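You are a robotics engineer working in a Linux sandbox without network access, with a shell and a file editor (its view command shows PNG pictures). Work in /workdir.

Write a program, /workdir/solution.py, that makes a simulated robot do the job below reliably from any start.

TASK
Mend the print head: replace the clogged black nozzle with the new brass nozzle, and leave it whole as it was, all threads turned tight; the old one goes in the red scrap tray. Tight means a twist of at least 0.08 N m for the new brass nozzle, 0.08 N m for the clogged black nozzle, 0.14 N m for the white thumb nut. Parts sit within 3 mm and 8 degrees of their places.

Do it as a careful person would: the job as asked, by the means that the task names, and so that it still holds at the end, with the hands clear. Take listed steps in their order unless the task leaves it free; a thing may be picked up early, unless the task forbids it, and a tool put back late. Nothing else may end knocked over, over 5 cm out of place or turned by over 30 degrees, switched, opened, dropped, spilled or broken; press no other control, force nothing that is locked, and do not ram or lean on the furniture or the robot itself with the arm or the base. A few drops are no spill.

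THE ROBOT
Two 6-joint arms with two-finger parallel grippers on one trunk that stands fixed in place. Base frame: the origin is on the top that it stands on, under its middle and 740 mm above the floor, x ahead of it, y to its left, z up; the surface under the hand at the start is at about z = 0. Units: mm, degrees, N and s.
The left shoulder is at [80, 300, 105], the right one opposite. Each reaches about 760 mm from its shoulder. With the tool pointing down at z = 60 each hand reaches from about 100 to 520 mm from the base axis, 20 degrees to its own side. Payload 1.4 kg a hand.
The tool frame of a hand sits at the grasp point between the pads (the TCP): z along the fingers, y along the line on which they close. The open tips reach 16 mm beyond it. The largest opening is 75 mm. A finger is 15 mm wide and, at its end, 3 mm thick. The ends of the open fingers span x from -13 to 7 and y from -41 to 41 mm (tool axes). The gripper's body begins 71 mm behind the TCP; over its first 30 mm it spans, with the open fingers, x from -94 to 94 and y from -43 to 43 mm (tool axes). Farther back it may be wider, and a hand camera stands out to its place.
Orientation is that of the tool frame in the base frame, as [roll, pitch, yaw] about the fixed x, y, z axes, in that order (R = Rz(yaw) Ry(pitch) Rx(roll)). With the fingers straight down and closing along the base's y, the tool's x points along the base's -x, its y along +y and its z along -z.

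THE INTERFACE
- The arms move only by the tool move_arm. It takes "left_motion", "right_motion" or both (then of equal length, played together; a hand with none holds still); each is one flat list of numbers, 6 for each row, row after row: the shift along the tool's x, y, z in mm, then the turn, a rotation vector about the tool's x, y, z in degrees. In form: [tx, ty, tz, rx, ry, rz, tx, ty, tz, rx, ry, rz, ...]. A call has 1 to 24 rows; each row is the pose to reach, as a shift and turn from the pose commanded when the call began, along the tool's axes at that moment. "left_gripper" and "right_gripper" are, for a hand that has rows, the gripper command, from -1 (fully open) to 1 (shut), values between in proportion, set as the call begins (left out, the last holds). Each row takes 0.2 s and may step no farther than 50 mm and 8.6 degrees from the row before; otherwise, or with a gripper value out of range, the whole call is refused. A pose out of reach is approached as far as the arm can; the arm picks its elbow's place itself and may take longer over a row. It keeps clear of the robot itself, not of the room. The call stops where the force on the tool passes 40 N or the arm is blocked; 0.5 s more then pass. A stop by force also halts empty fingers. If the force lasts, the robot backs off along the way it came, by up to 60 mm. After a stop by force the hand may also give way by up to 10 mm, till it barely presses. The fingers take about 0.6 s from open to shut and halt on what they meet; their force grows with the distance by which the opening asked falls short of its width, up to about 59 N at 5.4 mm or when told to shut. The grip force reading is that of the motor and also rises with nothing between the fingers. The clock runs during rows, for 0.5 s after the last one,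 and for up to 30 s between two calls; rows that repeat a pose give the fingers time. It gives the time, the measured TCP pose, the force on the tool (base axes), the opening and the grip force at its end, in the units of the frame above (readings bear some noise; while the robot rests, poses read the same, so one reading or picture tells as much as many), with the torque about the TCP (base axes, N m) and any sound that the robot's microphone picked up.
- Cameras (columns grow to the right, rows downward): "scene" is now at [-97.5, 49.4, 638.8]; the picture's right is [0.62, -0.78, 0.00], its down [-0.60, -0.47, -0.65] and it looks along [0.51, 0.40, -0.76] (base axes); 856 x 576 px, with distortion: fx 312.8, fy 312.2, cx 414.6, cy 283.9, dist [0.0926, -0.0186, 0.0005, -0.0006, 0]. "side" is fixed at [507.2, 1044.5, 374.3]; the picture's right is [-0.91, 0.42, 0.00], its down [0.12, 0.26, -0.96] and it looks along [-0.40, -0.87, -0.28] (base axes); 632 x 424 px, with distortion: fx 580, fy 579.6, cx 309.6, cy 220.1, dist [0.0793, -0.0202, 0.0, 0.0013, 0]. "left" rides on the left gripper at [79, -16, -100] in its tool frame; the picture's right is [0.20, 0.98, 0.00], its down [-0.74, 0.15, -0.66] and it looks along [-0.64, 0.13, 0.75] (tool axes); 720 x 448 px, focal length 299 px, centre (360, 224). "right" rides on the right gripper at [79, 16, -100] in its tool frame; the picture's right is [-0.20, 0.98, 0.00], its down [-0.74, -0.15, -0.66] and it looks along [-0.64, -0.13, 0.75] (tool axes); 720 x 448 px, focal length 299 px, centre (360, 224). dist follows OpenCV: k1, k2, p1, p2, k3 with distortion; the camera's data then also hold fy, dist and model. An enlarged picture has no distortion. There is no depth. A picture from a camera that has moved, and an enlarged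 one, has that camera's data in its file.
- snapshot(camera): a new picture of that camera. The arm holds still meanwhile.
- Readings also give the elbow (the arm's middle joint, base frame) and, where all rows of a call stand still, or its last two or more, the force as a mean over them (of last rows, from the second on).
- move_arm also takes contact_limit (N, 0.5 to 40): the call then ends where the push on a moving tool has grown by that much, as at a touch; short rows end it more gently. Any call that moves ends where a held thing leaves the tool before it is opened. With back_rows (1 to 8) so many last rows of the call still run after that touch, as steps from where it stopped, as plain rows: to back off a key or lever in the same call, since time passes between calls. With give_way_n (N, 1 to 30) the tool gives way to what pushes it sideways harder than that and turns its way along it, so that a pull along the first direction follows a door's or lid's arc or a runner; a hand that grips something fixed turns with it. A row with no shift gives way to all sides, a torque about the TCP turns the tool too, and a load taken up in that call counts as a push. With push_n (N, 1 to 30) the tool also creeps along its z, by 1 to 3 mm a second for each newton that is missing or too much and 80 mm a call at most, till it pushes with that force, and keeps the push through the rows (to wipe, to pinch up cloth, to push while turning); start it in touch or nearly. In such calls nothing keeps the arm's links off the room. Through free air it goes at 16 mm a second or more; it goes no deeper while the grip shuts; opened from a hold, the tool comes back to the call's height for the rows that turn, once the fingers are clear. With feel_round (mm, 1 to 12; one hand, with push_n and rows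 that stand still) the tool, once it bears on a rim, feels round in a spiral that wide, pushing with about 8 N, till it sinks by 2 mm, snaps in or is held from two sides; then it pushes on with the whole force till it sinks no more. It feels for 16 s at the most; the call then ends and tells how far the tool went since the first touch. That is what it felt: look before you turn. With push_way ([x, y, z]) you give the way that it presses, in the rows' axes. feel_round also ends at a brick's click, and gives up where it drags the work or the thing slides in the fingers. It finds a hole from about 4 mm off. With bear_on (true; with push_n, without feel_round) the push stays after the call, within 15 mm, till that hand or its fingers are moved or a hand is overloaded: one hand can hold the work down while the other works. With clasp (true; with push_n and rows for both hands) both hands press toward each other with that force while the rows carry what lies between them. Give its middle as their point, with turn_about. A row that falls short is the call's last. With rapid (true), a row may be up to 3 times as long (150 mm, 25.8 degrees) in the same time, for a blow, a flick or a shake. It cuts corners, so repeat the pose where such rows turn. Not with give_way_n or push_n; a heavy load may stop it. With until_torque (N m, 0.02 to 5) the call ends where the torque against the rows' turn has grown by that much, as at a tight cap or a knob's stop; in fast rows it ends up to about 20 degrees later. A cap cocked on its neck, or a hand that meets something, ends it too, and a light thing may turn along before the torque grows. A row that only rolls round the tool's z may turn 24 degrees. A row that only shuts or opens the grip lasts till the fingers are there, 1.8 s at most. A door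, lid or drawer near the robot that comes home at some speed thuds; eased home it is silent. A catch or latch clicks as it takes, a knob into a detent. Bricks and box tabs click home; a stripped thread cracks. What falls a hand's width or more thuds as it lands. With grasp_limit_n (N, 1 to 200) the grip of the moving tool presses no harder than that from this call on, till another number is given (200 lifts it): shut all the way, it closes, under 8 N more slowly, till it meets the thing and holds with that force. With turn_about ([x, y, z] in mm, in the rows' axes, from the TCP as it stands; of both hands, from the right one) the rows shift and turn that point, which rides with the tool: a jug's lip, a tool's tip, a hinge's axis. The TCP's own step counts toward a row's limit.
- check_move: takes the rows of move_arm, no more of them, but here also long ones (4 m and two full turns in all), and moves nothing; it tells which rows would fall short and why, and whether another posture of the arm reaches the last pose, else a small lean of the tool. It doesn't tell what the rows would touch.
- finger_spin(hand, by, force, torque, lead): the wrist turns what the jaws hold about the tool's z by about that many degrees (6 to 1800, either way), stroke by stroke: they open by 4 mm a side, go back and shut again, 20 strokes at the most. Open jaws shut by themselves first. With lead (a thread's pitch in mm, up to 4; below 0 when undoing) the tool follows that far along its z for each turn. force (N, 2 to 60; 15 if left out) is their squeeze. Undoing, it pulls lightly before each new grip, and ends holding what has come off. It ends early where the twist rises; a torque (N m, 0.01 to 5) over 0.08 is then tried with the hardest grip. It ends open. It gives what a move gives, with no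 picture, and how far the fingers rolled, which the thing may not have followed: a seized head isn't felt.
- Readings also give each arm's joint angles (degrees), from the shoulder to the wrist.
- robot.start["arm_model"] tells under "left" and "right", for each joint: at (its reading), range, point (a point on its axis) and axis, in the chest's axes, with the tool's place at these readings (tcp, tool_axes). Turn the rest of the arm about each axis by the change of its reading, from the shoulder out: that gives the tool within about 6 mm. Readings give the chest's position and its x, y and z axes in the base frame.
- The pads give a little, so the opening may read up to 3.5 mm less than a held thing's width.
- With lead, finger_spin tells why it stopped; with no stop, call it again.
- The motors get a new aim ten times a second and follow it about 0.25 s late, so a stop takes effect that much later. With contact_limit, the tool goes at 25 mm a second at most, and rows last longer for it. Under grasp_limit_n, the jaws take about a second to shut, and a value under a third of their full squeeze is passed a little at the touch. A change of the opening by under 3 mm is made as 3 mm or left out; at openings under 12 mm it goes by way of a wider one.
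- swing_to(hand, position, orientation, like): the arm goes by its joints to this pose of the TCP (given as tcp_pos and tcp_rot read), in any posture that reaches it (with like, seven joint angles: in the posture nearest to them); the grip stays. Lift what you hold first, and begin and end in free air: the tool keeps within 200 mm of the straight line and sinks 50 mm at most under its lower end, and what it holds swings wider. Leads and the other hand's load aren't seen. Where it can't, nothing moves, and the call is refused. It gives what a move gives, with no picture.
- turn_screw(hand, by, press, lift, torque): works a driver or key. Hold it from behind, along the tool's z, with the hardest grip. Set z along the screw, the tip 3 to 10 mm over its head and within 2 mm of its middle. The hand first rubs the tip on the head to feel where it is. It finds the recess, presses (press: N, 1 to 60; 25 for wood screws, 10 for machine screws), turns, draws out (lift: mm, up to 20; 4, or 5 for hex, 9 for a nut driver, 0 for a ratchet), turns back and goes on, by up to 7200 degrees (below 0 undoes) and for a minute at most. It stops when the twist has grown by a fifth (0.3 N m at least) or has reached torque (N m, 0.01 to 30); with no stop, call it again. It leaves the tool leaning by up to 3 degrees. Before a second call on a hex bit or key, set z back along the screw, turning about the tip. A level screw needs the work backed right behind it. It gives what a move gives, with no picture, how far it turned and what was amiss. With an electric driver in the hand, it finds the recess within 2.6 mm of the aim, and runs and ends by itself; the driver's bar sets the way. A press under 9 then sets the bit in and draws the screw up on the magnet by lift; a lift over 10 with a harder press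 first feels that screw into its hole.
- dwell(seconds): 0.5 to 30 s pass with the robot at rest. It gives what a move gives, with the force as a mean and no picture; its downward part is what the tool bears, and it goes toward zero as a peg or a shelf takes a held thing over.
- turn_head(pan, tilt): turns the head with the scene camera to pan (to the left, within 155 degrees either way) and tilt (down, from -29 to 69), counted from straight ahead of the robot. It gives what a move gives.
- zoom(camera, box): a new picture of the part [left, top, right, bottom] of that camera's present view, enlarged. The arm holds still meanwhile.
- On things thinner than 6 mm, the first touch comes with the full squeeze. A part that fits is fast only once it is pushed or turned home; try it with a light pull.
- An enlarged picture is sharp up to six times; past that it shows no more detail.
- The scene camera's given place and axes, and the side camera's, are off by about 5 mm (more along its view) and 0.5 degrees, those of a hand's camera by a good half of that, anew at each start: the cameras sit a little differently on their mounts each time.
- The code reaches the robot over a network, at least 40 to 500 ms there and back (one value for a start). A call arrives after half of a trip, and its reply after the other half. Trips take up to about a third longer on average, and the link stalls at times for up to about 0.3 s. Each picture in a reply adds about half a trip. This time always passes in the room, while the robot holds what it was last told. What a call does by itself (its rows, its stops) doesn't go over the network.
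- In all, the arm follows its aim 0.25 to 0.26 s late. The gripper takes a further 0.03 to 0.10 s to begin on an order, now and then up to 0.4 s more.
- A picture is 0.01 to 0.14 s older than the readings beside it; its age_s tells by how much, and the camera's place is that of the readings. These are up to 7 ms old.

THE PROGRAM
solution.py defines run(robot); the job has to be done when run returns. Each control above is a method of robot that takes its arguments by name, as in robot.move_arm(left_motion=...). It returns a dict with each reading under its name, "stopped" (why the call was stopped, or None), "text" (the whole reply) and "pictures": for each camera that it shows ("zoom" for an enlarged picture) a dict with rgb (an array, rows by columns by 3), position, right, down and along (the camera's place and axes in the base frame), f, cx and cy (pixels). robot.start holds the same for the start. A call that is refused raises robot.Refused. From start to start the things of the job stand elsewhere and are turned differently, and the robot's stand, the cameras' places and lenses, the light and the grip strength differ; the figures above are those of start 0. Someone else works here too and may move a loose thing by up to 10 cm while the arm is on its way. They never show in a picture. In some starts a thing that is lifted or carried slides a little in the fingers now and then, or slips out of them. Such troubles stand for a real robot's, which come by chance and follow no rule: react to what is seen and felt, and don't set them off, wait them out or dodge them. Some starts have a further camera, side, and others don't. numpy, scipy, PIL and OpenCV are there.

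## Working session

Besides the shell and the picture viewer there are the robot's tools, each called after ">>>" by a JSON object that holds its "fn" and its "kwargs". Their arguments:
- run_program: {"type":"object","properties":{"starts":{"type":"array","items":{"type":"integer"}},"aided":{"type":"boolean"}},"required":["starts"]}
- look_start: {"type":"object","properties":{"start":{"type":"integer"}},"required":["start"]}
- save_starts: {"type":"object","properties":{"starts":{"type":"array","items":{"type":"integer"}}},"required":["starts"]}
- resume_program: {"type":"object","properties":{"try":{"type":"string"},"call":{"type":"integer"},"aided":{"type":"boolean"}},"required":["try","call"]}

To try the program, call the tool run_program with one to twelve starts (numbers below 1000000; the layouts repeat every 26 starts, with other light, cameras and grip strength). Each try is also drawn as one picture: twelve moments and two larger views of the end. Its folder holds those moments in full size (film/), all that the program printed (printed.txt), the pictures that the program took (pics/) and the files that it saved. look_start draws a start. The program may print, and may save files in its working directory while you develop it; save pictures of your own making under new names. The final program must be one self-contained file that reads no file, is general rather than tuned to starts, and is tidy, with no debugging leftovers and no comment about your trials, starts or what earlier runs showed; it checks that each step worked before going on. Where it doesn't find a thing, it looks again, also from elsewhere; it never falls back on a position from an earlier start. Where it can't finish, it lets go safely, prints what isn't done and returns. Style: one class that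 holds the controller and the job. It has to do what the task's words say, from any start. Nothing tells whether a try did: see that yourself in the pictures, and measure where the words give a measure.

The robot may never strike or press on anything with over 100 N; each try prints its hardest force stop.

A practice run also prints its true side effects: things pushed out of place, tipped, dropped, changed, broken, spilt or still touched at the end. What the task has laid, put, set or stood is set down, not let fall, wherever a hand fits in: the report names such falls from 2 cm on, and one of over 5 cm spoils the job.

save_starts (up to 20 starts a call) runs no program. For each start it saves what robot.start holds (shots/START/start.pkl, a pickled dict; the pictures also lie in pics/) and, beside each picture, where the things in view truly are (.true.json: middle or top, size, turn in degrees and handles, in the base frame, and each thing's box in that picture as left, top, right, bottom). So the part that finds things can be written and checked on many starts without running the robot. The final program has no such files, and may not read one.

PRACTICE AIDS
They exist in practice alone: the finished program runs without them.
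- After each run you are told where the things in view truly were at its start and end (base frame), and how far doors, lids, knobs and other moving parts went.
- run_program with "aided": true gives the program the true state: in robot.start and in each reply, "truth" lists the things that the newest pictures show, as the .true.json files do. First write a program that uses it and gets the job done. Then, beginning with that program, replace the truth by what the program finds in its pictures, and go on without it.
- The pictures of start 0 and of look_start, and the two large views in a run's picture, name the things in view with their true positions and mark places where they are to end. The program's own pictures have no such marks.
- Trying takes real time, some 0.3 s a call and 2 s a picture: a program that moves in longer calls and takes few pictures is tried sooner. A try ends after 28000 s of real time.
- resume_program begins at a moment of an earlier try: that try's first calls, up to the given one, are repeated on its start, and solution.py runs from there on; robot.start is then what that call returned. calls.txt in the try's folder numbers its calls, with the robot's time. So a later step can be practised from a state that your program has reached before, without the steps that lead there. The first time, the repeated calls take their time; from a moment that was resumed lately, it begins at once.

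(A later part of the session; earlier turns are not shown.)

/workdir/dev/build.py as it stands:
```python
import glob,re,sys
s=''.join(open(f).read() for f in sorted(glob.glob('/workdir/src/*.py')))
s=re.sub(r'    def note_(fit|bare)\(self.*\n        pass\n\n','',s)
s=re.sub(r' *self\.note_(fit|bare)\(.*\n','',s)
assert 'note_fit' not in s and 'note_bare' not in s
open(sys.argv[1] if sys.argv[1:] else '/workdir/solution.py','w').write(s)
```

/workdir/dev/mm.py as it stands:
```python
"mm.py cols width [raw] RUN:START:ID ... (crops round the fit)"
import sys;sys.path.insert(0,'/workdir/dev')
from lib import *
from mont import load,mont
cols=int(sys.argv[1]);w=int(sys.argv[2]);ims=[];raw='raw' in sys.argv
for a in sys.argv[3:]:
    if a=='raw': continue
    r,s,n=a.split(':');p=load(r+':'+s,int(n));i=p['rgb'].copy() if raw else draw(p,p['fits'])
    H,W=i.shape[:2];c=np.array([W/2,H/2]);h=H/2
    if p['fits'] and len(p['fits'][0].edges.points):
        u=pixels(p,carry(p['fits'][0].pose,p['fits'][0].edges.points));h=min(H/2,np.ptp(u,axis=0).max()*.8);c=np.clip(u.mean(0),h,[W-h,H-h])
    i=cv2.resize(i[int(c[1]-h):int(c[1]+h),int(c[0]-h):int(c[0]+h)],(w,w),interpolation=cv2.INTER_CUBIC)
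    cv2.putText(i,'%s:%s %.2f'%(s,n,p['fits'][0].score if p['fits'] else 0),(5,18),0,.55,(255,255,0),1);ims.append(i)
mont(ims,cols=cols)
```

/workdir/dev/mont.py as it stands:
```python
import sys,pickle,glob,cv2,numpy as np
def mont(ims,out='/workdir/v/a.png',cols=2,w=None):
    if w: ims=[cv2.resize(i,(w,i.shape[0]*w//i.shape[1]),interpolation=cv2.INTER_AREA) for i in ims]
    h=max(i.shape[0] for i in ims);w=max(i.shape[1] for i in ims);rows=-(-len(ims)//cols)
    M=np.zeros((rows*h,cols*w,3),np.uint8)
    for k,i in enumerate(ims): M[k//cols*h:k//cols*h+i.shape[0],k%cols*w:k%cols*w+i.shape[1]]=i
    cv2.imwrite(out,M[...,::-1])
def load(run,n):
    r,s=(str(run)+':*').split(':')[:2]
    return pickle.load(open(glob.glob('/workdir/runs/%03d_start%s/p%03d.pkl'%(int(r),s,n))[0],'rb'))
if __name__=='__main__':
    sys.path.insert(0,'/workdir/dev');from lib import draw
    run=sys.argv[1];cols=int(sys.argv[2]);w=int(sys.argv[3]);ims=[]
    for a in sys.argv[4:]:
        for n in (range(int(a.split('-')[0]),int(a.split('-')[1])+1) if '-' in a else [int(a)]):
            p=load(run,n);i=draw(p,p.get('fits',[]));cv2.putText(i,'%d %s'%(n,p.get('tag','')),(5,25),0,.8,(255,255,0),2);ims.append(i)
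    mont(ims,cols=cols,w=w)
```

>>> {"fn": "run_program", "kwargs": {"starts": [1259,1287,1149,1040,1067,1324,138,1309,1310,1314,1317,1319], "aided": true}}

```text
start 1259: the program ran to its end; ended at 1082 s after 539 calls; force stops 0; side effects: none; picture: runs/041_start1259/film.png
truly, at the start (base frame, mm): fan duct middle [129.0, 77.0, 90.0], turned -90.0 degrees; new brass nozzle middle [197.0, -28.0, 9.0], turned -146.0 degrees; heater sock middle [129.0, 94.0, 80.0], turned -90.0 degrees; white thumb nut middle [129.0, 52.0, 105.0], turned -90.0 degrees; clogged black nozzle middle [129.0, 94.0, 86.0], turned -90.0 degrees; red scrap tray inside top [233.0, 399.0, 4.0], turned -121.0 degrees; red scrap tray middle [233.0, 399.0, 14.0], turned -121.0 degrees; print head leaflet middle [411.0, 62.0, 133.0], turned -105.0 degrees; brass brush middle [544.0, -470.0, 9.0], turned -78.0 degrees; nozzle stand middle [55.0, -147.0, 9.0], turned -79.0 degrees; mug middle [534.0, 680.0, 48.0], turned 110.0 degrees
truly, at the end (base frame, mm): fan duct middle [129.0, 77.0, 90.0], turned -90.0 degrees; new brass nozzle middle [129.0, 94.0, 86.0], turned -9.0 degrees; heater sock middle [129.0, 94.0, 80.0], turned -118.0 degrees; white thumb nut middle [129.0, 52.0, 105.0], turned -117.0 degrees; clogged black nozzle middle [239.0, 398.0, 13.0], turned -119.0 degrees; print head leaflet middle [421.0, 61.0, 133.0], turned -106.0 degrees; brass brush middle [544.0, -470.0, 9.0], turned -78.0 degrees; red scrap tray middle [236.0, 398.0, 14.0], turned -121.0 degrees; nozzle stand middle [55.0, -147.0, 9.0], turned -79.0 degrees
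Try 1 with the new nozzle: the new nozzle is no longer as it was.
The print head is mended and the old nozzle lies in the tray.

start 1287: the program ran to its end; ended at 1042 s after 517 calls; force stops 0; side effects: none; picture: runs/041_start1287/film.png
truly, at the start (base frame, mm): fan duct middle [146.0, 175.0, 90.0], turned -135.0 degrees; new brass nozzle middle [9.0, 181.0, 9.0], turned -107.0 degrees; heater sock middle [158.0, 187.0, 80.0], turned -135.0 degrees; white thumb nut middle [128.0, 158.0, 105.0], turned -135.0 degrees; clogged black nozzle middle [158.0, 187.0, 86.0], turned -135.0 degrees; red scrap tray inside top [337.0, 445.0, 4.0], turned -103.0 degrees; red scrap tray middle [337.0, 445.0, 14.0], turned -103.0 degrees; print head leaflet middle [365.0, 56.0, 133.0], turned -150.0 degrees; nozzle stand middle [66.0, 77.0, 9.0], turned -130.0 degrees
truly, at the end (base frame, mm): fan duct middle [145.0, 176.0, 90.0], turned -133.0 degrees; new brass nozzle middle [158.0, 187.0, 86.0], turned 61.0 degrees; heater sock middle [158.0, 187.0, 80.0], turned -178.0 degrees; white thumb nut middle [128.0, 158.0, 105.0], turned 67.0 degrees; clogged black nozzle middle [338.0, 444.0, 13.0], turned -121.0 degrees; red scrap tray inside top [339.0, 444.0, 4.0], turned -103.0 degrees; print head leaflet middle [365.0, 56.0, 133.0], turned -150.0 degrees; red scrap tray middle [339.0, 444.0, 14.0], turned -103.0 degrees; nozzle stand middle [66.0, 77.0, 9.0], turned -130.0 degrees
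The print head is mended and the old nozzle lies in the tray.

start 1149: the program ran to its end; ended at 960 s after 517 calls; force stops 0; side effects: none; picture: runs/041_start1149/film.png
truly, at the start (base frame, mm): fan duct middle [320.0, -349.0, 90.0], turned -45.0 degrees; new brass nozzle middle [255.0, -415.0, 9.0], turned 68.0 degrees; heater sock middle [308.0, -337.0, 80.0], turned -45.0 degrees; white thumb nut middle [337.0, -367.0, 105.0], turned -45.0 degrees; clogged black nozzle middle [308.0, -337.0, 86.0], turned -45.0 degrees; red scrap tray inside top [61.0, -116.0, 4.0], turned -50.0 degrees; print head leaflet middle [553.0, -216.0, 133.0], turned -49.0 degrees; mug middle [180.0, 363.0, 48.0], turned 155.0 degrees; nozzle stand middle [365.0, -559.0, 9.0], turned -13.0 degrees; red scrap tray middle [61.0, -116.0, 14.0], turned -50.0 degrees
truly, at the end (base frame, mm): fan duct middle [320.0, -350.0, 90.0], turned -45.0 degrees; new brass nozzle middle [308.0, -337.0, 86.0], turned -149.0 degrees; heater sock middle [308.0, -337.0, 80.0], turned -44.0 degrees; white thumb nut middle [337.0, -367.0, 105.0], turned 166.0 degrees; clogged black nozzle middle [60.0, -110.0, 13.0], turned -53.0 degrees; red scrap tray inside top [65.0, -112.0, 4.0], turned -50.0 degrees; mug middle [180.0, 363.0, 48.0], turned 155.0 degrees; print head leaflet middle [553.0, -216.0, 133.0], turned -49.0 degrees; red scrap tray middle [65.0, -112.0, 14.0], turned -50.0 degrees; nozzle stand middle [365.0, -559.0, 9.0], turned -13.0 degrees
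The print head is mended and the old nozzle lies in the tray.

start 1040: the program ran to its end; ended at 932 s after 509 calls; force stops 0; side effects: none; picture: runs/041_start1040/film.png
truly, at the start (base frame, mm): fan duct middle [146.0, 175.0, 90.0], turned -135.0 degrees; new brass nozzle middle [185.0, 87.0, 9.0], turned 135.0 degrees; heater sock middle [158.0, 187.0, 80.0], turned -135.0 degrees; white thumb nut middle [128.0, 158.0, 105.0], turned -135.0 degrees; clogged black nozzle middle [158.0, 187.0, 86.0], turned -135.0 degrees; red scrap tray inside top [322.0, 431.0, 4.0], turned -124.0 degrees; red scrap tray middle [322.0, 431.0, 14.0], turned -124.0 degrees; print head leaflet middle [356.0, 17.0, 133.0], turned -126.0 degrees; brass brush middle [52.0, -505.0, 9.0], turned -123.0 degrees
truly, at the end (base frame, mm): fan duct middle [145.0, 176.0, 90.0], turned -133.0 degrees; new brass nozzle middle [158.0, 187.0, 86.0], turned 75.0 degrees; heater sock middle [158.0, 187.0, 80.0], turned 73.0 degrees; white thumb nut middle [128.0, 158.0, 105.0], turned -90.0 degrees; clogged black nozzle middle [313.0, 434.0, 13.0], turned -123.0 degrees; red scrap tray inside top [323.0, 430.0, 4.0], turned -124.0 degrees; red scrap tray middle [323.0, 430.0, 14.0], turned -124.0 degrees; print head leaflet middle [356.0, 17.0, 133.0], turned -126.0 degrees; nozzle stand middle [-7.0, 114.0, 9.0], turned -159.0 degrees; brass brush middle [52.0, -505.0, 9.0], turned -123.0 degrees
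Try 1 with the heater sock: the heater sock is no longer as it was.
The print head is mended and the old nozzle lies in the tray.

start 1067: the program ran to its end; ended at 1109 s after 534 calls; force stops 0; side effects: none; picture: runs/041_start1067/film.png
truly, at the start (base frame, mm): fan duct middle [287.0, 317.0, 90.0], turned -135.0 degrees; new brass nozzle middle [132.0, 200.0, 9.0], turned -22.0 degrees; heater sock middle [299.0, 329.0, 80.0], turned -135.0 degrees; white thumb nut middle [269.0, 299.0, 105.0], turned -135.0 degrees; red scrap tray inside top [433.0, 566.0, 4.0], turned -145.0 degrees; print head leaflet middle [527.0, 148.0, 133.0], turned -132.0 degrees; brass brush middle [194.0, -363.0, 9.0], turned -123.0 degrees; red scrap tray middle [433.0, 566.0, 14.0], turned -145.0 degrees; nozzle stand middle [156.0, 114.0, 9.0], turned -128.0 degrees
truly, at the end (base frame, mm): fan duct middle [287.0, 316.0, 90.0], turned -135.0 degrees; new brass nozzle middle [299.0, 329.0, 86.0], turned 120.0 degrees; heater sock middle [299.0, 329.0, 80.0], turned 40.0 degrees; white thumb nut middle [269.0, 299.0, 105.0], turned 124.0 degrees; clogged black nozzle middle [431.0, 568.0, 14.0], turned 17.0 degrees; red scrap tray inside top [437.0, 569.0, 4.0], turned -145.0 degrees; nozzle stand middle [156.0, 114.0, 9.0], turned -128.0 degrees; brass brush middle [194.0, -363.0, 9.0], turned -123.0 degrees; print head leaflet middle [527.0, 148.0, 133.0], turned -132.0 degrees
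The print head is mended and the old nozzle lies in the tray.

start 1324: the program ran to its end; ended at 919 s after 538 calls; force stops 0; side effects: none; picture: runs/041_start1324/film.png
truly, at the start (base frame, mm): fan duct middle [420.0, 249.0, 90.0], turned 45.0 degrees; new brass nozzle middle [452.0, 409.0, 9.0], turned -117.0 degrees; heater sock middle [408.0, 237.0, 80.0], turned 45.0 degrees; white thumb nut middle [438.0, 267.0, 105.0], turned 44.0 degrees; clogged black nozzle middle [408.0, 237.0, 86.0], turned 45.0 degrees; red scrap tray inside top [191.0, 38.0, 4.0], turned 28.0 degrees; nozzle stand middle [543.0, 358.0, 9.0], turned 9.0 degrees; print head leaflet middle [333.0, 492.0, 133.0], turned 46.0 degrees; red scrap tray middle [191.0, 38.0, 14.0], turned 28.0 degrees
truly, at the end (base frame, mm): fan duct middle [420.0, 249.0, 90.0], turned 46.0 degrees; new brass nozzle middle [408.0, 237.0, 86.0], turned -153.0 degrees; heater sock middle [408.0, 237.0, 80.0], turned 33.0 degrees; white thumb nut middle [438.0, 267.0, 105.0], turned -166.0 degrees; clogged black nozzle middle [187.0, 35.0, 13.0], turned -137.0 degrees; red scrap tray inside top [192.0, 35.0, 4.0], turned 28.0 degrees; red scrap tray middle [192.0, 35.0, 14.0], turned 28.0 degrees; print head leaflet middle [333.0, 492.0, 133.0], turned 46.0 degrees; nozzle stand middle [543.0, 358.0, 9.0], turned 9.0 degrees
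Try 1 with the old nozzle: the tray has been moved.
The print head is mended and the old nozzle lies in the tray.

start 138: the program ran to its end; ended at 1008 s after 525 calls; force stops 0; side effects: none; picture: runs/041_start138/film.png
truly, at the start (base frame, mm): fan duct middle [320.0, -349.0, 90.0], turned -45.0 degrees; new brass nozzle middle [489.0, -458.0, 9.0], turned -27.0 degrees; heater sock middle [308.0, -337.0, 80.0], turned -45.0 degrees; white thumb nut middle [337.0, -367.0, 105.0], turned -45.0 degrees; red scrap tray inside top [140.0, -173.0, 4.0], turned -43.0 degrees; print head leaflet middle [510.0, -196.0, 133.0], turned -51.0 degrees; mug middle [180.0, 363.0, 48.0], turned 155.0 degrees; nozzle stand middle [412.0, -530.0, 9.0], turned -55.0 degrees; red scrap tray middle [140.0, -173.0, 14.0], turned -43.0 degrees
truly, at the end (base frame, mm): fan duct middle [320.0, -350.0, 90.0], turned -45.0 degrees; new brass nozzle middle [308.0, -337.0, 86.0], turned -136.0 degrees; heater sock middle [308.0, -337.0, 80.0], turned 82.0 degrees; white thumb nut middle [337.0, -367.0, 105.0], turned 99.0 degrees; clogged black nozzle middle [150.0, -171.0, 13.0], turned 32.0 degrees; red scrap tray inside top [137.0, -168.0, 4.0], turned -42.0 degrees; red scrap tray middle [137.0, -168.0, 14.0], turned -42.0 degrees; mug middle [180.0, 363.0, 48.0], turned 155.0 degrees; print head leaflet middle [514.0, -195.0, 133.0], turned -51.0 degrees
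The print head is mended and the old nozzle lies in the tray.

start 1309: the program ran to its end; ended at 469 s after 260 calls; force stops 0; side effects: none; picture: runs/041_start1309/film.png
truly, at the start (base frame, mm): fan duct middle [146.0, 175.0, 90.0], turned -135.0 degrees; new brass nozzle middle [82.0, 67.0, 9.0], turned -118.0 degrees; heater sock middle [158.0, 187.0, 80.0], turned -135.0 degrees; white thumb nut middle [128.0, 158.0, 105.0], turned -135.0 degrees; clogged black nozzle middle [158.0, 187.0, 86.0], turned -135.0 degrees; red scrap tray inside top [313.0, 300.0, 4.0], turned -147.0 degrees; red scrap tray middle [313.0, 300.0, 14.0], turned -147.0 degrees; print head leaflet middle [351.0, 41.0, 133.0], turned -139.0 degrees; brass brush middle [52.0, -505.0, 9.0], turned -123.0 degrees; nozzle stand middle [30.0, 96.0, 9.0], turned -130.0 degrees
truly, at the end (base frame, mm): fan duct middle [274.0, 414.0, 5.0], turned 19.0 degrees; new brass nozzle middle [207.0, 311.0, 9.0], turned -61.0 degrees; heater sock middle [197.0, 248.0, 14.0], turned -48.0 degrees; white thumb nut middle [273.0, 184.0, 7.0], turned 175.0 degrees; clogged black nozzle middle [317.0, 302.0, 13.0], turned -150.0 degrees; red scrap tray inside top [314.0, 298.0, 4.0], turned -147.0 degrees; red scrap tray middle [314.0, 298.0, 14.0], turned -147.0 degrees; print head leaflet middle [351.0, 41.0, 133.0], turned -139.0 degrees; nozzle stand middle [30.0, 96.0, 9.0], turned -130.0 degrees; brass brush middle [52.0, -505.0, 9.0], turned -123.0 degrees
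Try 1 with the heater sock: the heater sock slipped out of the fingers.
Try 1 with the new nozzle: there is no room to set the new nozzle down.
Try 2 with the new nozzle: there is no room to set the new nozzle down.
Try 3 with the new nozzle: there is no room to set the new nozzle down.
Try 4 with the new nozzle: there is no room to set the new nozzle down.
Try 5 with the new nozzle: there is no room to set the new nozzle down.
Try 6 with the new nozzle: there is no room to set the new nozzle down.
Try 7 with the new nozzle: there is no room to set the new nozzle down.
Try 8 with the new nozzle: there is no room to set the new nozzle down.
Not done: install the new nozzle, install the heater sock, install the fan duct, install the thumb nut.

start 1310: the program ran to its end; ended at 879 s after 509 calls; force stops 0; side effects: none; picture: runs/041_start1310/film.png
truly, at the start (base frame, mm): fan duct middle [146.0, 175.0, 90.0], turned -135.0 degrees; new brass nozzle middle [112.0, -72.0, 9.0], turned 37.0 degrees; heater sock middle [158.0, 187.0, 80.0], turned -135.0 degrees; white thumb nut middle [128.0, 158.0, 105.0], turned -135.0 degrees; clogged black nozzle middle [158.0, 187.0, 86.0], turned -135.0 degrees; red scrap tray inside top [273.0, 174.0, 4.0], turned -141.0 degrees; red scrap tray middle [273.0, 174.0, 14.0], turned -141.0 degrees; print head leaflet middle [340.0, -56.0, 133.0], turned -134.0 degrees
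truly, at the end (base frame, mm): fan duct middle [145.0, 176.0, 90.0], turned -133.0 degrees; new brass nozzle middle [158.0, 187.0, 86.0], turned 71.0 degrees; heater sock middle [158.0, 187.0, 80.0], turned 153.0 degrees; white thumb nut middle [128.0, 158.0, 105.0], turned 78.0 degrees; clogged black nozzle middle [279.0, 175.0, 13.0], turned -174.0 degrees; red scrap tray inside top [274.0, 169.0, 4.0], turned -141.0 degrees; red scrap tray middle [274.0, 169.0, 14.0], turned -141.0 degrees; print head leaflet middle [340.0, -56.0, 133.0], turned -134.0 degrees; nozzle stand middle [-78.0, 137.0, 9.0], turned -112.0 degrees
Try 1 with the fan duct: the fan duct does not sit in its place.
Try 2 with the fan duct: the fan duct does not sit in its place.
Try 3 with the fan duct: the fan duct does not sit in its place.
Try 4 with the fan duct: the fan duct does not sit in its place.
Try 5 with the fan duct: the fan duct does not sit in its place.
Try 6 with the fan duct: the fan duct does not sit in its place.
The print head is mended and the old nozzle lies in the tray.

start 1314: the program ran to its end; ended at 920 s after 472 calls; force stops 0; side effects: none; picture: runs/041_start1314/film.png
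truly, at the start (base frame, mm): fan duct middle [287.0, 317.0, 90.0], turned -135.0 degrees; new brass nozzle middle [344.0, 443.0, 9.0], turned 170.0 degrees; heater sock middle [299.0, 329.0, 80.0], turned -135.0 degrees; white thumb nut middle [269.0, 299.0, 105.0], turned -135.0 degrees; red scrap tray inside top [468.0, 479.0, 4.0], turned -165.0 degrees; print head leaflet middle [478.0, 166.0, 133.0], turned -130.0 degrees; brass brush middle [194.0, -363.0, 9.0], turned -123.0 degrees; red scrap tray middle [468.0, 479.0, 14.0], turned -165.0 degrees; nozzle stand middle [150.0, 230.0, 9.0], turned -132.0 degrees
truly, at the end (base frame, mm): fan duct middle [287.0, 317.0, 90.0], turned -135.0 degrees; new brass nozzle middle [299.0, 329.0, 86.0], turned 138.0 degrees; heater sock middle [299.0, 329.0, 80.0], turned -117.0 degrees; white thumb nut middle [269.0, 299.0, 104.0], turned -139.0 degrees; clogged black nozzle middle [478.0, 469.0, 13.0], turned 147.0 degrees; red scrap tray inside top [469.0, 480.0, 4.0], turned -165.0 degrees; nozzle stand middle [150.0, 230.0, 9.0], turned -132.0 degrees; brass brush middle [194.0, -363.0, 9.0], turned -123.0 degrees; print head leaflet middle [478.0, 166.0, 133.0], turned -130.0 degrees; red scrap tray middle [469.0, 480.0, 14.0], turned -165.0 degrees
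The print head is mended and the old nozzle lies in the tray.

start 1317: the program ran to its end; ended at 1062 s after 519 calls; force stops 0; side effects: none; picture: runs/041_start1317/film.png
truly, at the start (base frame, mm): fan duct middle [320.0, -349.0, 90.0], turned -45.0 degrees; new brass nozzle middle [303.0, -462.0, 9.0], turned -85.0 degrees; heater sock middle [308.0, -337.0, 80.0], turned -45.0 degrees; white thumb nut middle [337.0, -367.0, 105.0], turned -45.0 degrees; clogged black nozzle middle [308.0, -337.0, 86.0], turned -45.0 degrees; red scrap tray inside top [121.0, -103.0, 4.0], turned -7.0 degrees; mug middle [180.0, 363.0, 48.0], turned 155.0 degrees; print head leaflet middle [556.0, -169.0, 133.0], turned -28.0 degrees; nozzle stand middle [458.0, -487.0, 9.0], turned -50.0 degrees; red scrap tray middle [121.0, -103.0, 14.0], turned -7.0 degrees
truly, at the end (base frame, mm): fan duct middle [320.0, -349.0, 90.0], turned -45.0 degrees; new brass nozzle middle [308.0, -337.0, 86.0], turned -121.0 degrees; heater sock middle [308.0, -337.0, 80.0], turned 86.0 degrees; white thumb nut middle [337.0, -367.0, 105.0], turned 113.0 degrees; clogged black nozzle middle [128.0, -97.0, 13.0], turned 37.0 degrees; red scrap tray inside top [118.0, -97.0, 4.0], turned -7.0 degrees; mug middle [180.0, 363.0, 48.0], turned 155.0 degrees; red scrap tray middle [118.0, -97.0, 14.0], turned -7.0 degrees; print head leaflet middle [558.0, -168.0, 133.0], turned -28.0 degrees; nozzle stand middle [458.0, -487.0, 9.0], turned -50.0 degrees
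The print head is mended and the old nozzle lies in the tray.

start 1319: the program ran to its end; ended at 984 s after 488 calls; force stops 0; side effects: none; picture: runs/041_start1319/film.png
truly, at the start (base frame, mm): fan duct middle [178.0, -208.0, 90.0], turned -45.0 degrees; new brass nozzle middle [252.0, -421.0, 9.0], turned -33.0 degrees; heater sock middle [166.0, -196.0, 80.0], turned -45.0 degrees; white thumb nut middle [196.0, -226.0, 105.0], turned -45.0 degrees; clogged black nozzle middle [166.0, -196.0, 86.0], turned -45.0 degrees; red scrap tray inside top [102.0, 115.0, 4.0], turned -83.0 degrees; nozzle stand middle [303.0, -349.0, 9.0], turned -62.0 degrees; print head leaflet middle [364.0, -135.0, 133.0], turned -46.0 degrees; red scrap tray middle [102.0, 115.0, 14.0], turned -83.0 degrees; mug middle [38.0, 505.0, 48.0], turned 155.0 degrees
truly, at the end (base frame, mm): fan duct middle [178.0, -208.0, 90.0], turned -45.0 degrees; new brass nozzle middle [166.0, -196.0, 86.0], turned 125.0 degrees; heater sock middle [166.0, -196.0, 80.0], turned -117.0 degrees; white thumb nut middle [196.0, -226.0, 105.0], turned -134.0 degrees; clogged black nozzle middle [107.0, 121.0, 13.0], turned 20.0 degrees; red scrap tray inside top [101.0, 121.0, 4.0], turned -83.0 degrees; nozzle stand middle [303.0, -349.0, 9.0], turned -62.0 degrees; red scrap tray middle [101.0, 121.0, 14.0], turned -83.0 degrees; print head leaflet middle [364.0, -135.0, 133.0], turned -46.0 degrees; mug middle [38.0, 505.0, 48.0], turned 155.0 degrees
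The print head is mended and the old nozzle lies in the tray.
```

```bash
cd /workdir; python3 dev/build.py; grep -E "MOVED.*(leaflet|stand|mug|brush)" runs/041_*/log.txt | cut -c1-120; ls runs/041_start1309 | grep ck_ | tr '\n' ' '; echo; awk '/>> put_on fan duct/{f=1} /install thumb/{f=0} f' runs/041_start1310/log.txt | grep -v CHECKP | cut -c1-150 | tail -62
```

```text
runs/041_start1259/log.txt:  MOVED #142 print head leaflet [5. 0. 0.]
runs/041_start1259/log.txt:  MOVED #399 print head leaflet [ 2. -1.  0.]
runs/041_start1317/log.txt:  MOVED #115 print head leaflet [2. 1. 0.]
runs/041_start138/log.txt:  MOVED #174 print head leaflet [3. 1. 0.]
ck_done.pkl ck_install_220.pkl ck_install_238.pkl ck_install_239.pkl ck_install_241.pkl ck_park_100.pkl ck_park_126.pkl ck_park_152.pkl ck_park_237.pkl ck_park_238.pkl ck_park_239.pkl ck_park_240.pkl ck_park_241.pkl ck_remove_111.pkl ck_remove_138.pkl ck_remove_157.pkl ck_remove_26.pkl ck_scrap_207.pkl 
>> recover fan duct
#371 645s/865 move_arm 5r  -> p [ 44.4   1.7 143.6] z [0.7 0.6] j6 -58 F [ 0.8  2.7 -4.3] Tz -0.09 w 43.7 0.0
#372 646s/865 move_arm 1r {'gripper': -0.6} -> p [ 43.3   2.  144.6] z [0.6 0.4] j6 -58 F [-2.1  3.1 -4.1] Tz 0.0 w 59.8 0.0
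>> look_at 150.0
#373 650s/867 move_arm 13r  -> p [ 26.6  15.1 149.8] z [-8.2 13. ] j6 -106 F [1.1 0.6 0.5] Tz 0.07 w 59.8 0.0
  pic 173 see_head score 0.64 n 456 surprise [-0.4  1.5 -0.   0.2  0.1 -0. ]
  pic 174 see_fitted score 0.76 n 892 at [41.9  0.  92.1]
>> install fan duct
  pic 175 see_head score 0.65 n 467 surprise [ 0.2  0.  -0.1 -0.  -0.   0.1]
  pic 176 see_fitted score 0.77 n 887 at [42.   0.1 92.1]
!! install Mishap('the fan duct does not sit in its place')
>> recover fan duct
#376 652s/870 move_arm 1r {'gripper': -0.6} -> p [ 26.3  14.6 150.1] z [-8.4 12.9] j6 -107 F [0.5 0.3 0.7] Tz 0.07 w 59.8 0.2
>> look_at 150.0
#377 653s/871 move_arm 3r  -> p [ 24.2  15.2 150.2] z [-8.2 13. ] j6 -108 F [-1.4 -1.4  2.5] Tz 0.07 w 59.8 0.0
  pic 177 see_head score 0.66 n 459 surprise [-0.5  0.3 -0.1  0.1  0.   0.2]
  pic 178 see_fitted score 0.76 n 880 at [41.9  0.1 92. ]
>> install fan duct
  pic 179 see_head score 0.65 n 461 surprise [ 0.   0.1 -0.   0.  -0.   0.1]
  pic 180 see_fitted score 0.76 n 878 at [42.   0.1 92.1]
!! install Mishap('the fan duct does not sit in its place')
>> recover fan duct
#380 655s/874 move_arm 1r {'gripper': -0.6} -> p [ 24.7  15.1 150.2] z [-8.2 12.9] j6 -108 F [-2.4 -0.4  3.3] Tz 0.03 w 59.8 0.0
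>> look_at 150.0
#381 661s/879 move_arm 24r  -> p [ 24.9  -4.2 170.6] z [ 3.7 18.3] j6 -11 F [-1.1 -1.  -1.8] Tz 0.0 w 59.8 0.0
#382 667s/882 move_arm 24r  -> p [ 62.5  10.  161.6] z [10.5  9. ] j6 80 F [ 1.6 -1.9  2. ] Tz -0.03 w 59.8 0.0
#383 668s/883 move_arm 6r  -> p [ 58.4  12.5 149.3] z [13.9  4.2] j6 101 F [-1.1 -1.1  1.1] Tz -0.04 w 59.8 0.0
  pic 181 see_head score 0.67 n 493 surprise [ 0.5 -2.3 -0.6 -0.4 -0.1  0.1]
  pic 182 see_fitted score 0.72 n 901 at [41.9  0.3 92. ]
>> install fan duct
  pic 183 see_head score 0.68 n 491 surprise [-0.2  0.2  0.   0.1  0.  -0. ]
  pic 184 see_fitted score 0.72 n 901 at [41.9  0.2 92.2]
!! install Mishap('the fan duct does not sit in its place')
>> recover fan duct
#386 670s/887 move_arm 1r {'gripper': -0.6} -> p [ 58.5  13.4 149.7] z [13.8  4.3] j6 101 F [-0.6  0.1 -0.7] Tz -0.07 w 59.8 0.2
>> look_at 150.0
#387 672s/888 move_arm 3r  -> p [ 60.4  11.8 149.4] z [13.9  4.2] j6 102 F [ 3.1 -0.2  2.1] Tz -0.01 w 59.8 0.0
  pic 185 see_head score 0.67 n 503 surprise [ 0.9 -0.3 -0.2 -0.1 -0.2 -0. ]
  pic 186 see_fitted score 0.72 n 901 at [42.   0.1 92.2]
>> install fan duct
  pic 187 see_head score 0.67 n 505 surprise [ 0.  -0.1 -0.1 -0.  -0.  -0. ]
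  pic 188 see_fitted score 0.72 n 901 at [42.   0.1 92.2]
!! install Mishap('the fan duct does not sit in its place')
>> recover fan duct
#390 674s/891 move_arm 1r {'gripper': -0.6} -> p [ 59.9  11.8 149.4] z [13.8  4.2] j6 102 F [ 3.  -0.2  2.4] Tz -0.07 w 59.8 0.0
>> look_at 150.0
#391 677s/893 move_arm 12r  -> p [ 75.3 -20.1 150. ] z [ 0.2 -0. ] j6 64 F [-1.3  3.1 -3.9] Tz 0.06 w 59.8 0.1
  pic 189 see_head score 0.59 n 548 surprise [-1.   0.8  0.5  0.1  0.2 -0.4]
  pic 190 see_fitted score 0.74 n 837 at [42.  -0.  92.7]
>> install fan duct
  pic 191 see_head score 0.61 n 556 surprise [ 0.8 -0.2 -0.1 -0.  -0.1  0. ]
  pic 192 see_fitted score 0.75 n 839 at [42.   0.  92.9]
!! install Mishap('the fan duct does not sit in its place')
>> recover fan duct
#394 679s/897 move_arm 1r {'gripper': -0.6} -> p [ 75.  -20.7 149.7] z [ 0.  -0.1] j6 64 F [-0.1  0.7 -2.1] Tz 0.05 w 59.8 0.1
>> look_at 150.0
#395 682s/899 move_arm 10r  -> p [ 51.4 -54.1 149.9] z [-0.1 12.1] j6 31 F [ 0.8 -0.9  3.5] Tz 0.04 w 59.8 0.1
  pic 193 see_head score 0.53 n 627 surprise [ 0.7  4.4  1.4  0.6  0.  -0.5]
  pic 194 see_fitted score 0.73 n 636 at [41.8 -0.1 90.8]
>> install fan duct
  pic 195 see_head score 0.64 n 604 surprise [-0.3 -0.2 -0.1  0.  -0.   0.2]
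  pic 196 see_fitted score 0.72 n 648 at [41.7 -0.1 91. ]
```

```bash
cd /workdir; awk '/>> put_on fan duct/{f=1} /recover fan/{f=0} f' runs/041_start1310/log.txt | grep -v CHECKP | cut -c1-150 | tail -9; echo; for r in runs/03[79]_* runs/041_*; do [ -f $r/log.txt ] && awk -v r=${r#runs/} '/>> put_on fan duct/{f=1} /install thumb/{f=0} f&&/see_fitted/{z=$NF} END{printf "%s:%s ", r, z}' $r/log.txt; done | sed 's/_start/:/g; s/\]//g'; echo; python3 dev/mm.py 3 500 041:1310:174 041:1310:182 041:1310:192 041:1310:194 041:1310:196 041:1310:172
```

```text
  pic 167 see_head score 0.63 n 260 surprise [ 0.6  0.6  0.2  0.1 -0.1 -0.1]
  pic 168 see_held score 0.74 n 816 moved [-1.3 -0.1  0.8  0.3  0.8  0.8] rel [-0.4 -0.2  1.7  0.5  0.7]
#367 641s/859 move_arm 1r {'gripper': -0.17} -> p [40.8  0.4 98.7] z [-0.1 -0. ] j6 -59 F [ 0.5  4.3 -3.2] Tz -0.06 w 43.7 0.0
#368 642s/860 move_arm 6r  -> p [ 42.9   3.8 123.6] z [0.4 0.8] j6 -59 F [-1.2  2.7 -4.3] Tz -0.01 w 43.7 0.1
  pic 169 see_head score 0.68 n 373 surprise [-2.4 -0.2  0.3  0.   0.4  0.2]
  pic 170 see_fitted score 0.76 n 859 at [41.8  0.2 92. ]
  pic 171 see_head score 0.68 n 375 surprise [-0.1  0.7  0.1  0.1 -0.   0.1]
  pic 172 see_fitted score 0.77 n 859 at [42.   0.1 92.1]
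!! install Mishap('the fan duct does not sit in its place')

037:130: 037:135:89.7 037:136:89.9 037:138:89.7 037:145:90.3 037:146:90.1 037:147:89.9 037:151:89.8 037:152:89.3 037:153:89.4 037:155:89.2 039:156:90.6 039:157:90.2 039:158:89.8 039:159:90.6 039:160:89.6 039:167:89.5 039:169:90.8 039:175:89.8 039:176: 039:178:90.1 039:180:89. 041:1040:90.7 041:1067:89.7 041:1149:90.1 041:1259:89.9 041:1287:90.6 041:1309: 041:1310: 041:1314: 041:1317: 041:1319:89.5 041:1324:89.7 041:138:89.8 
```

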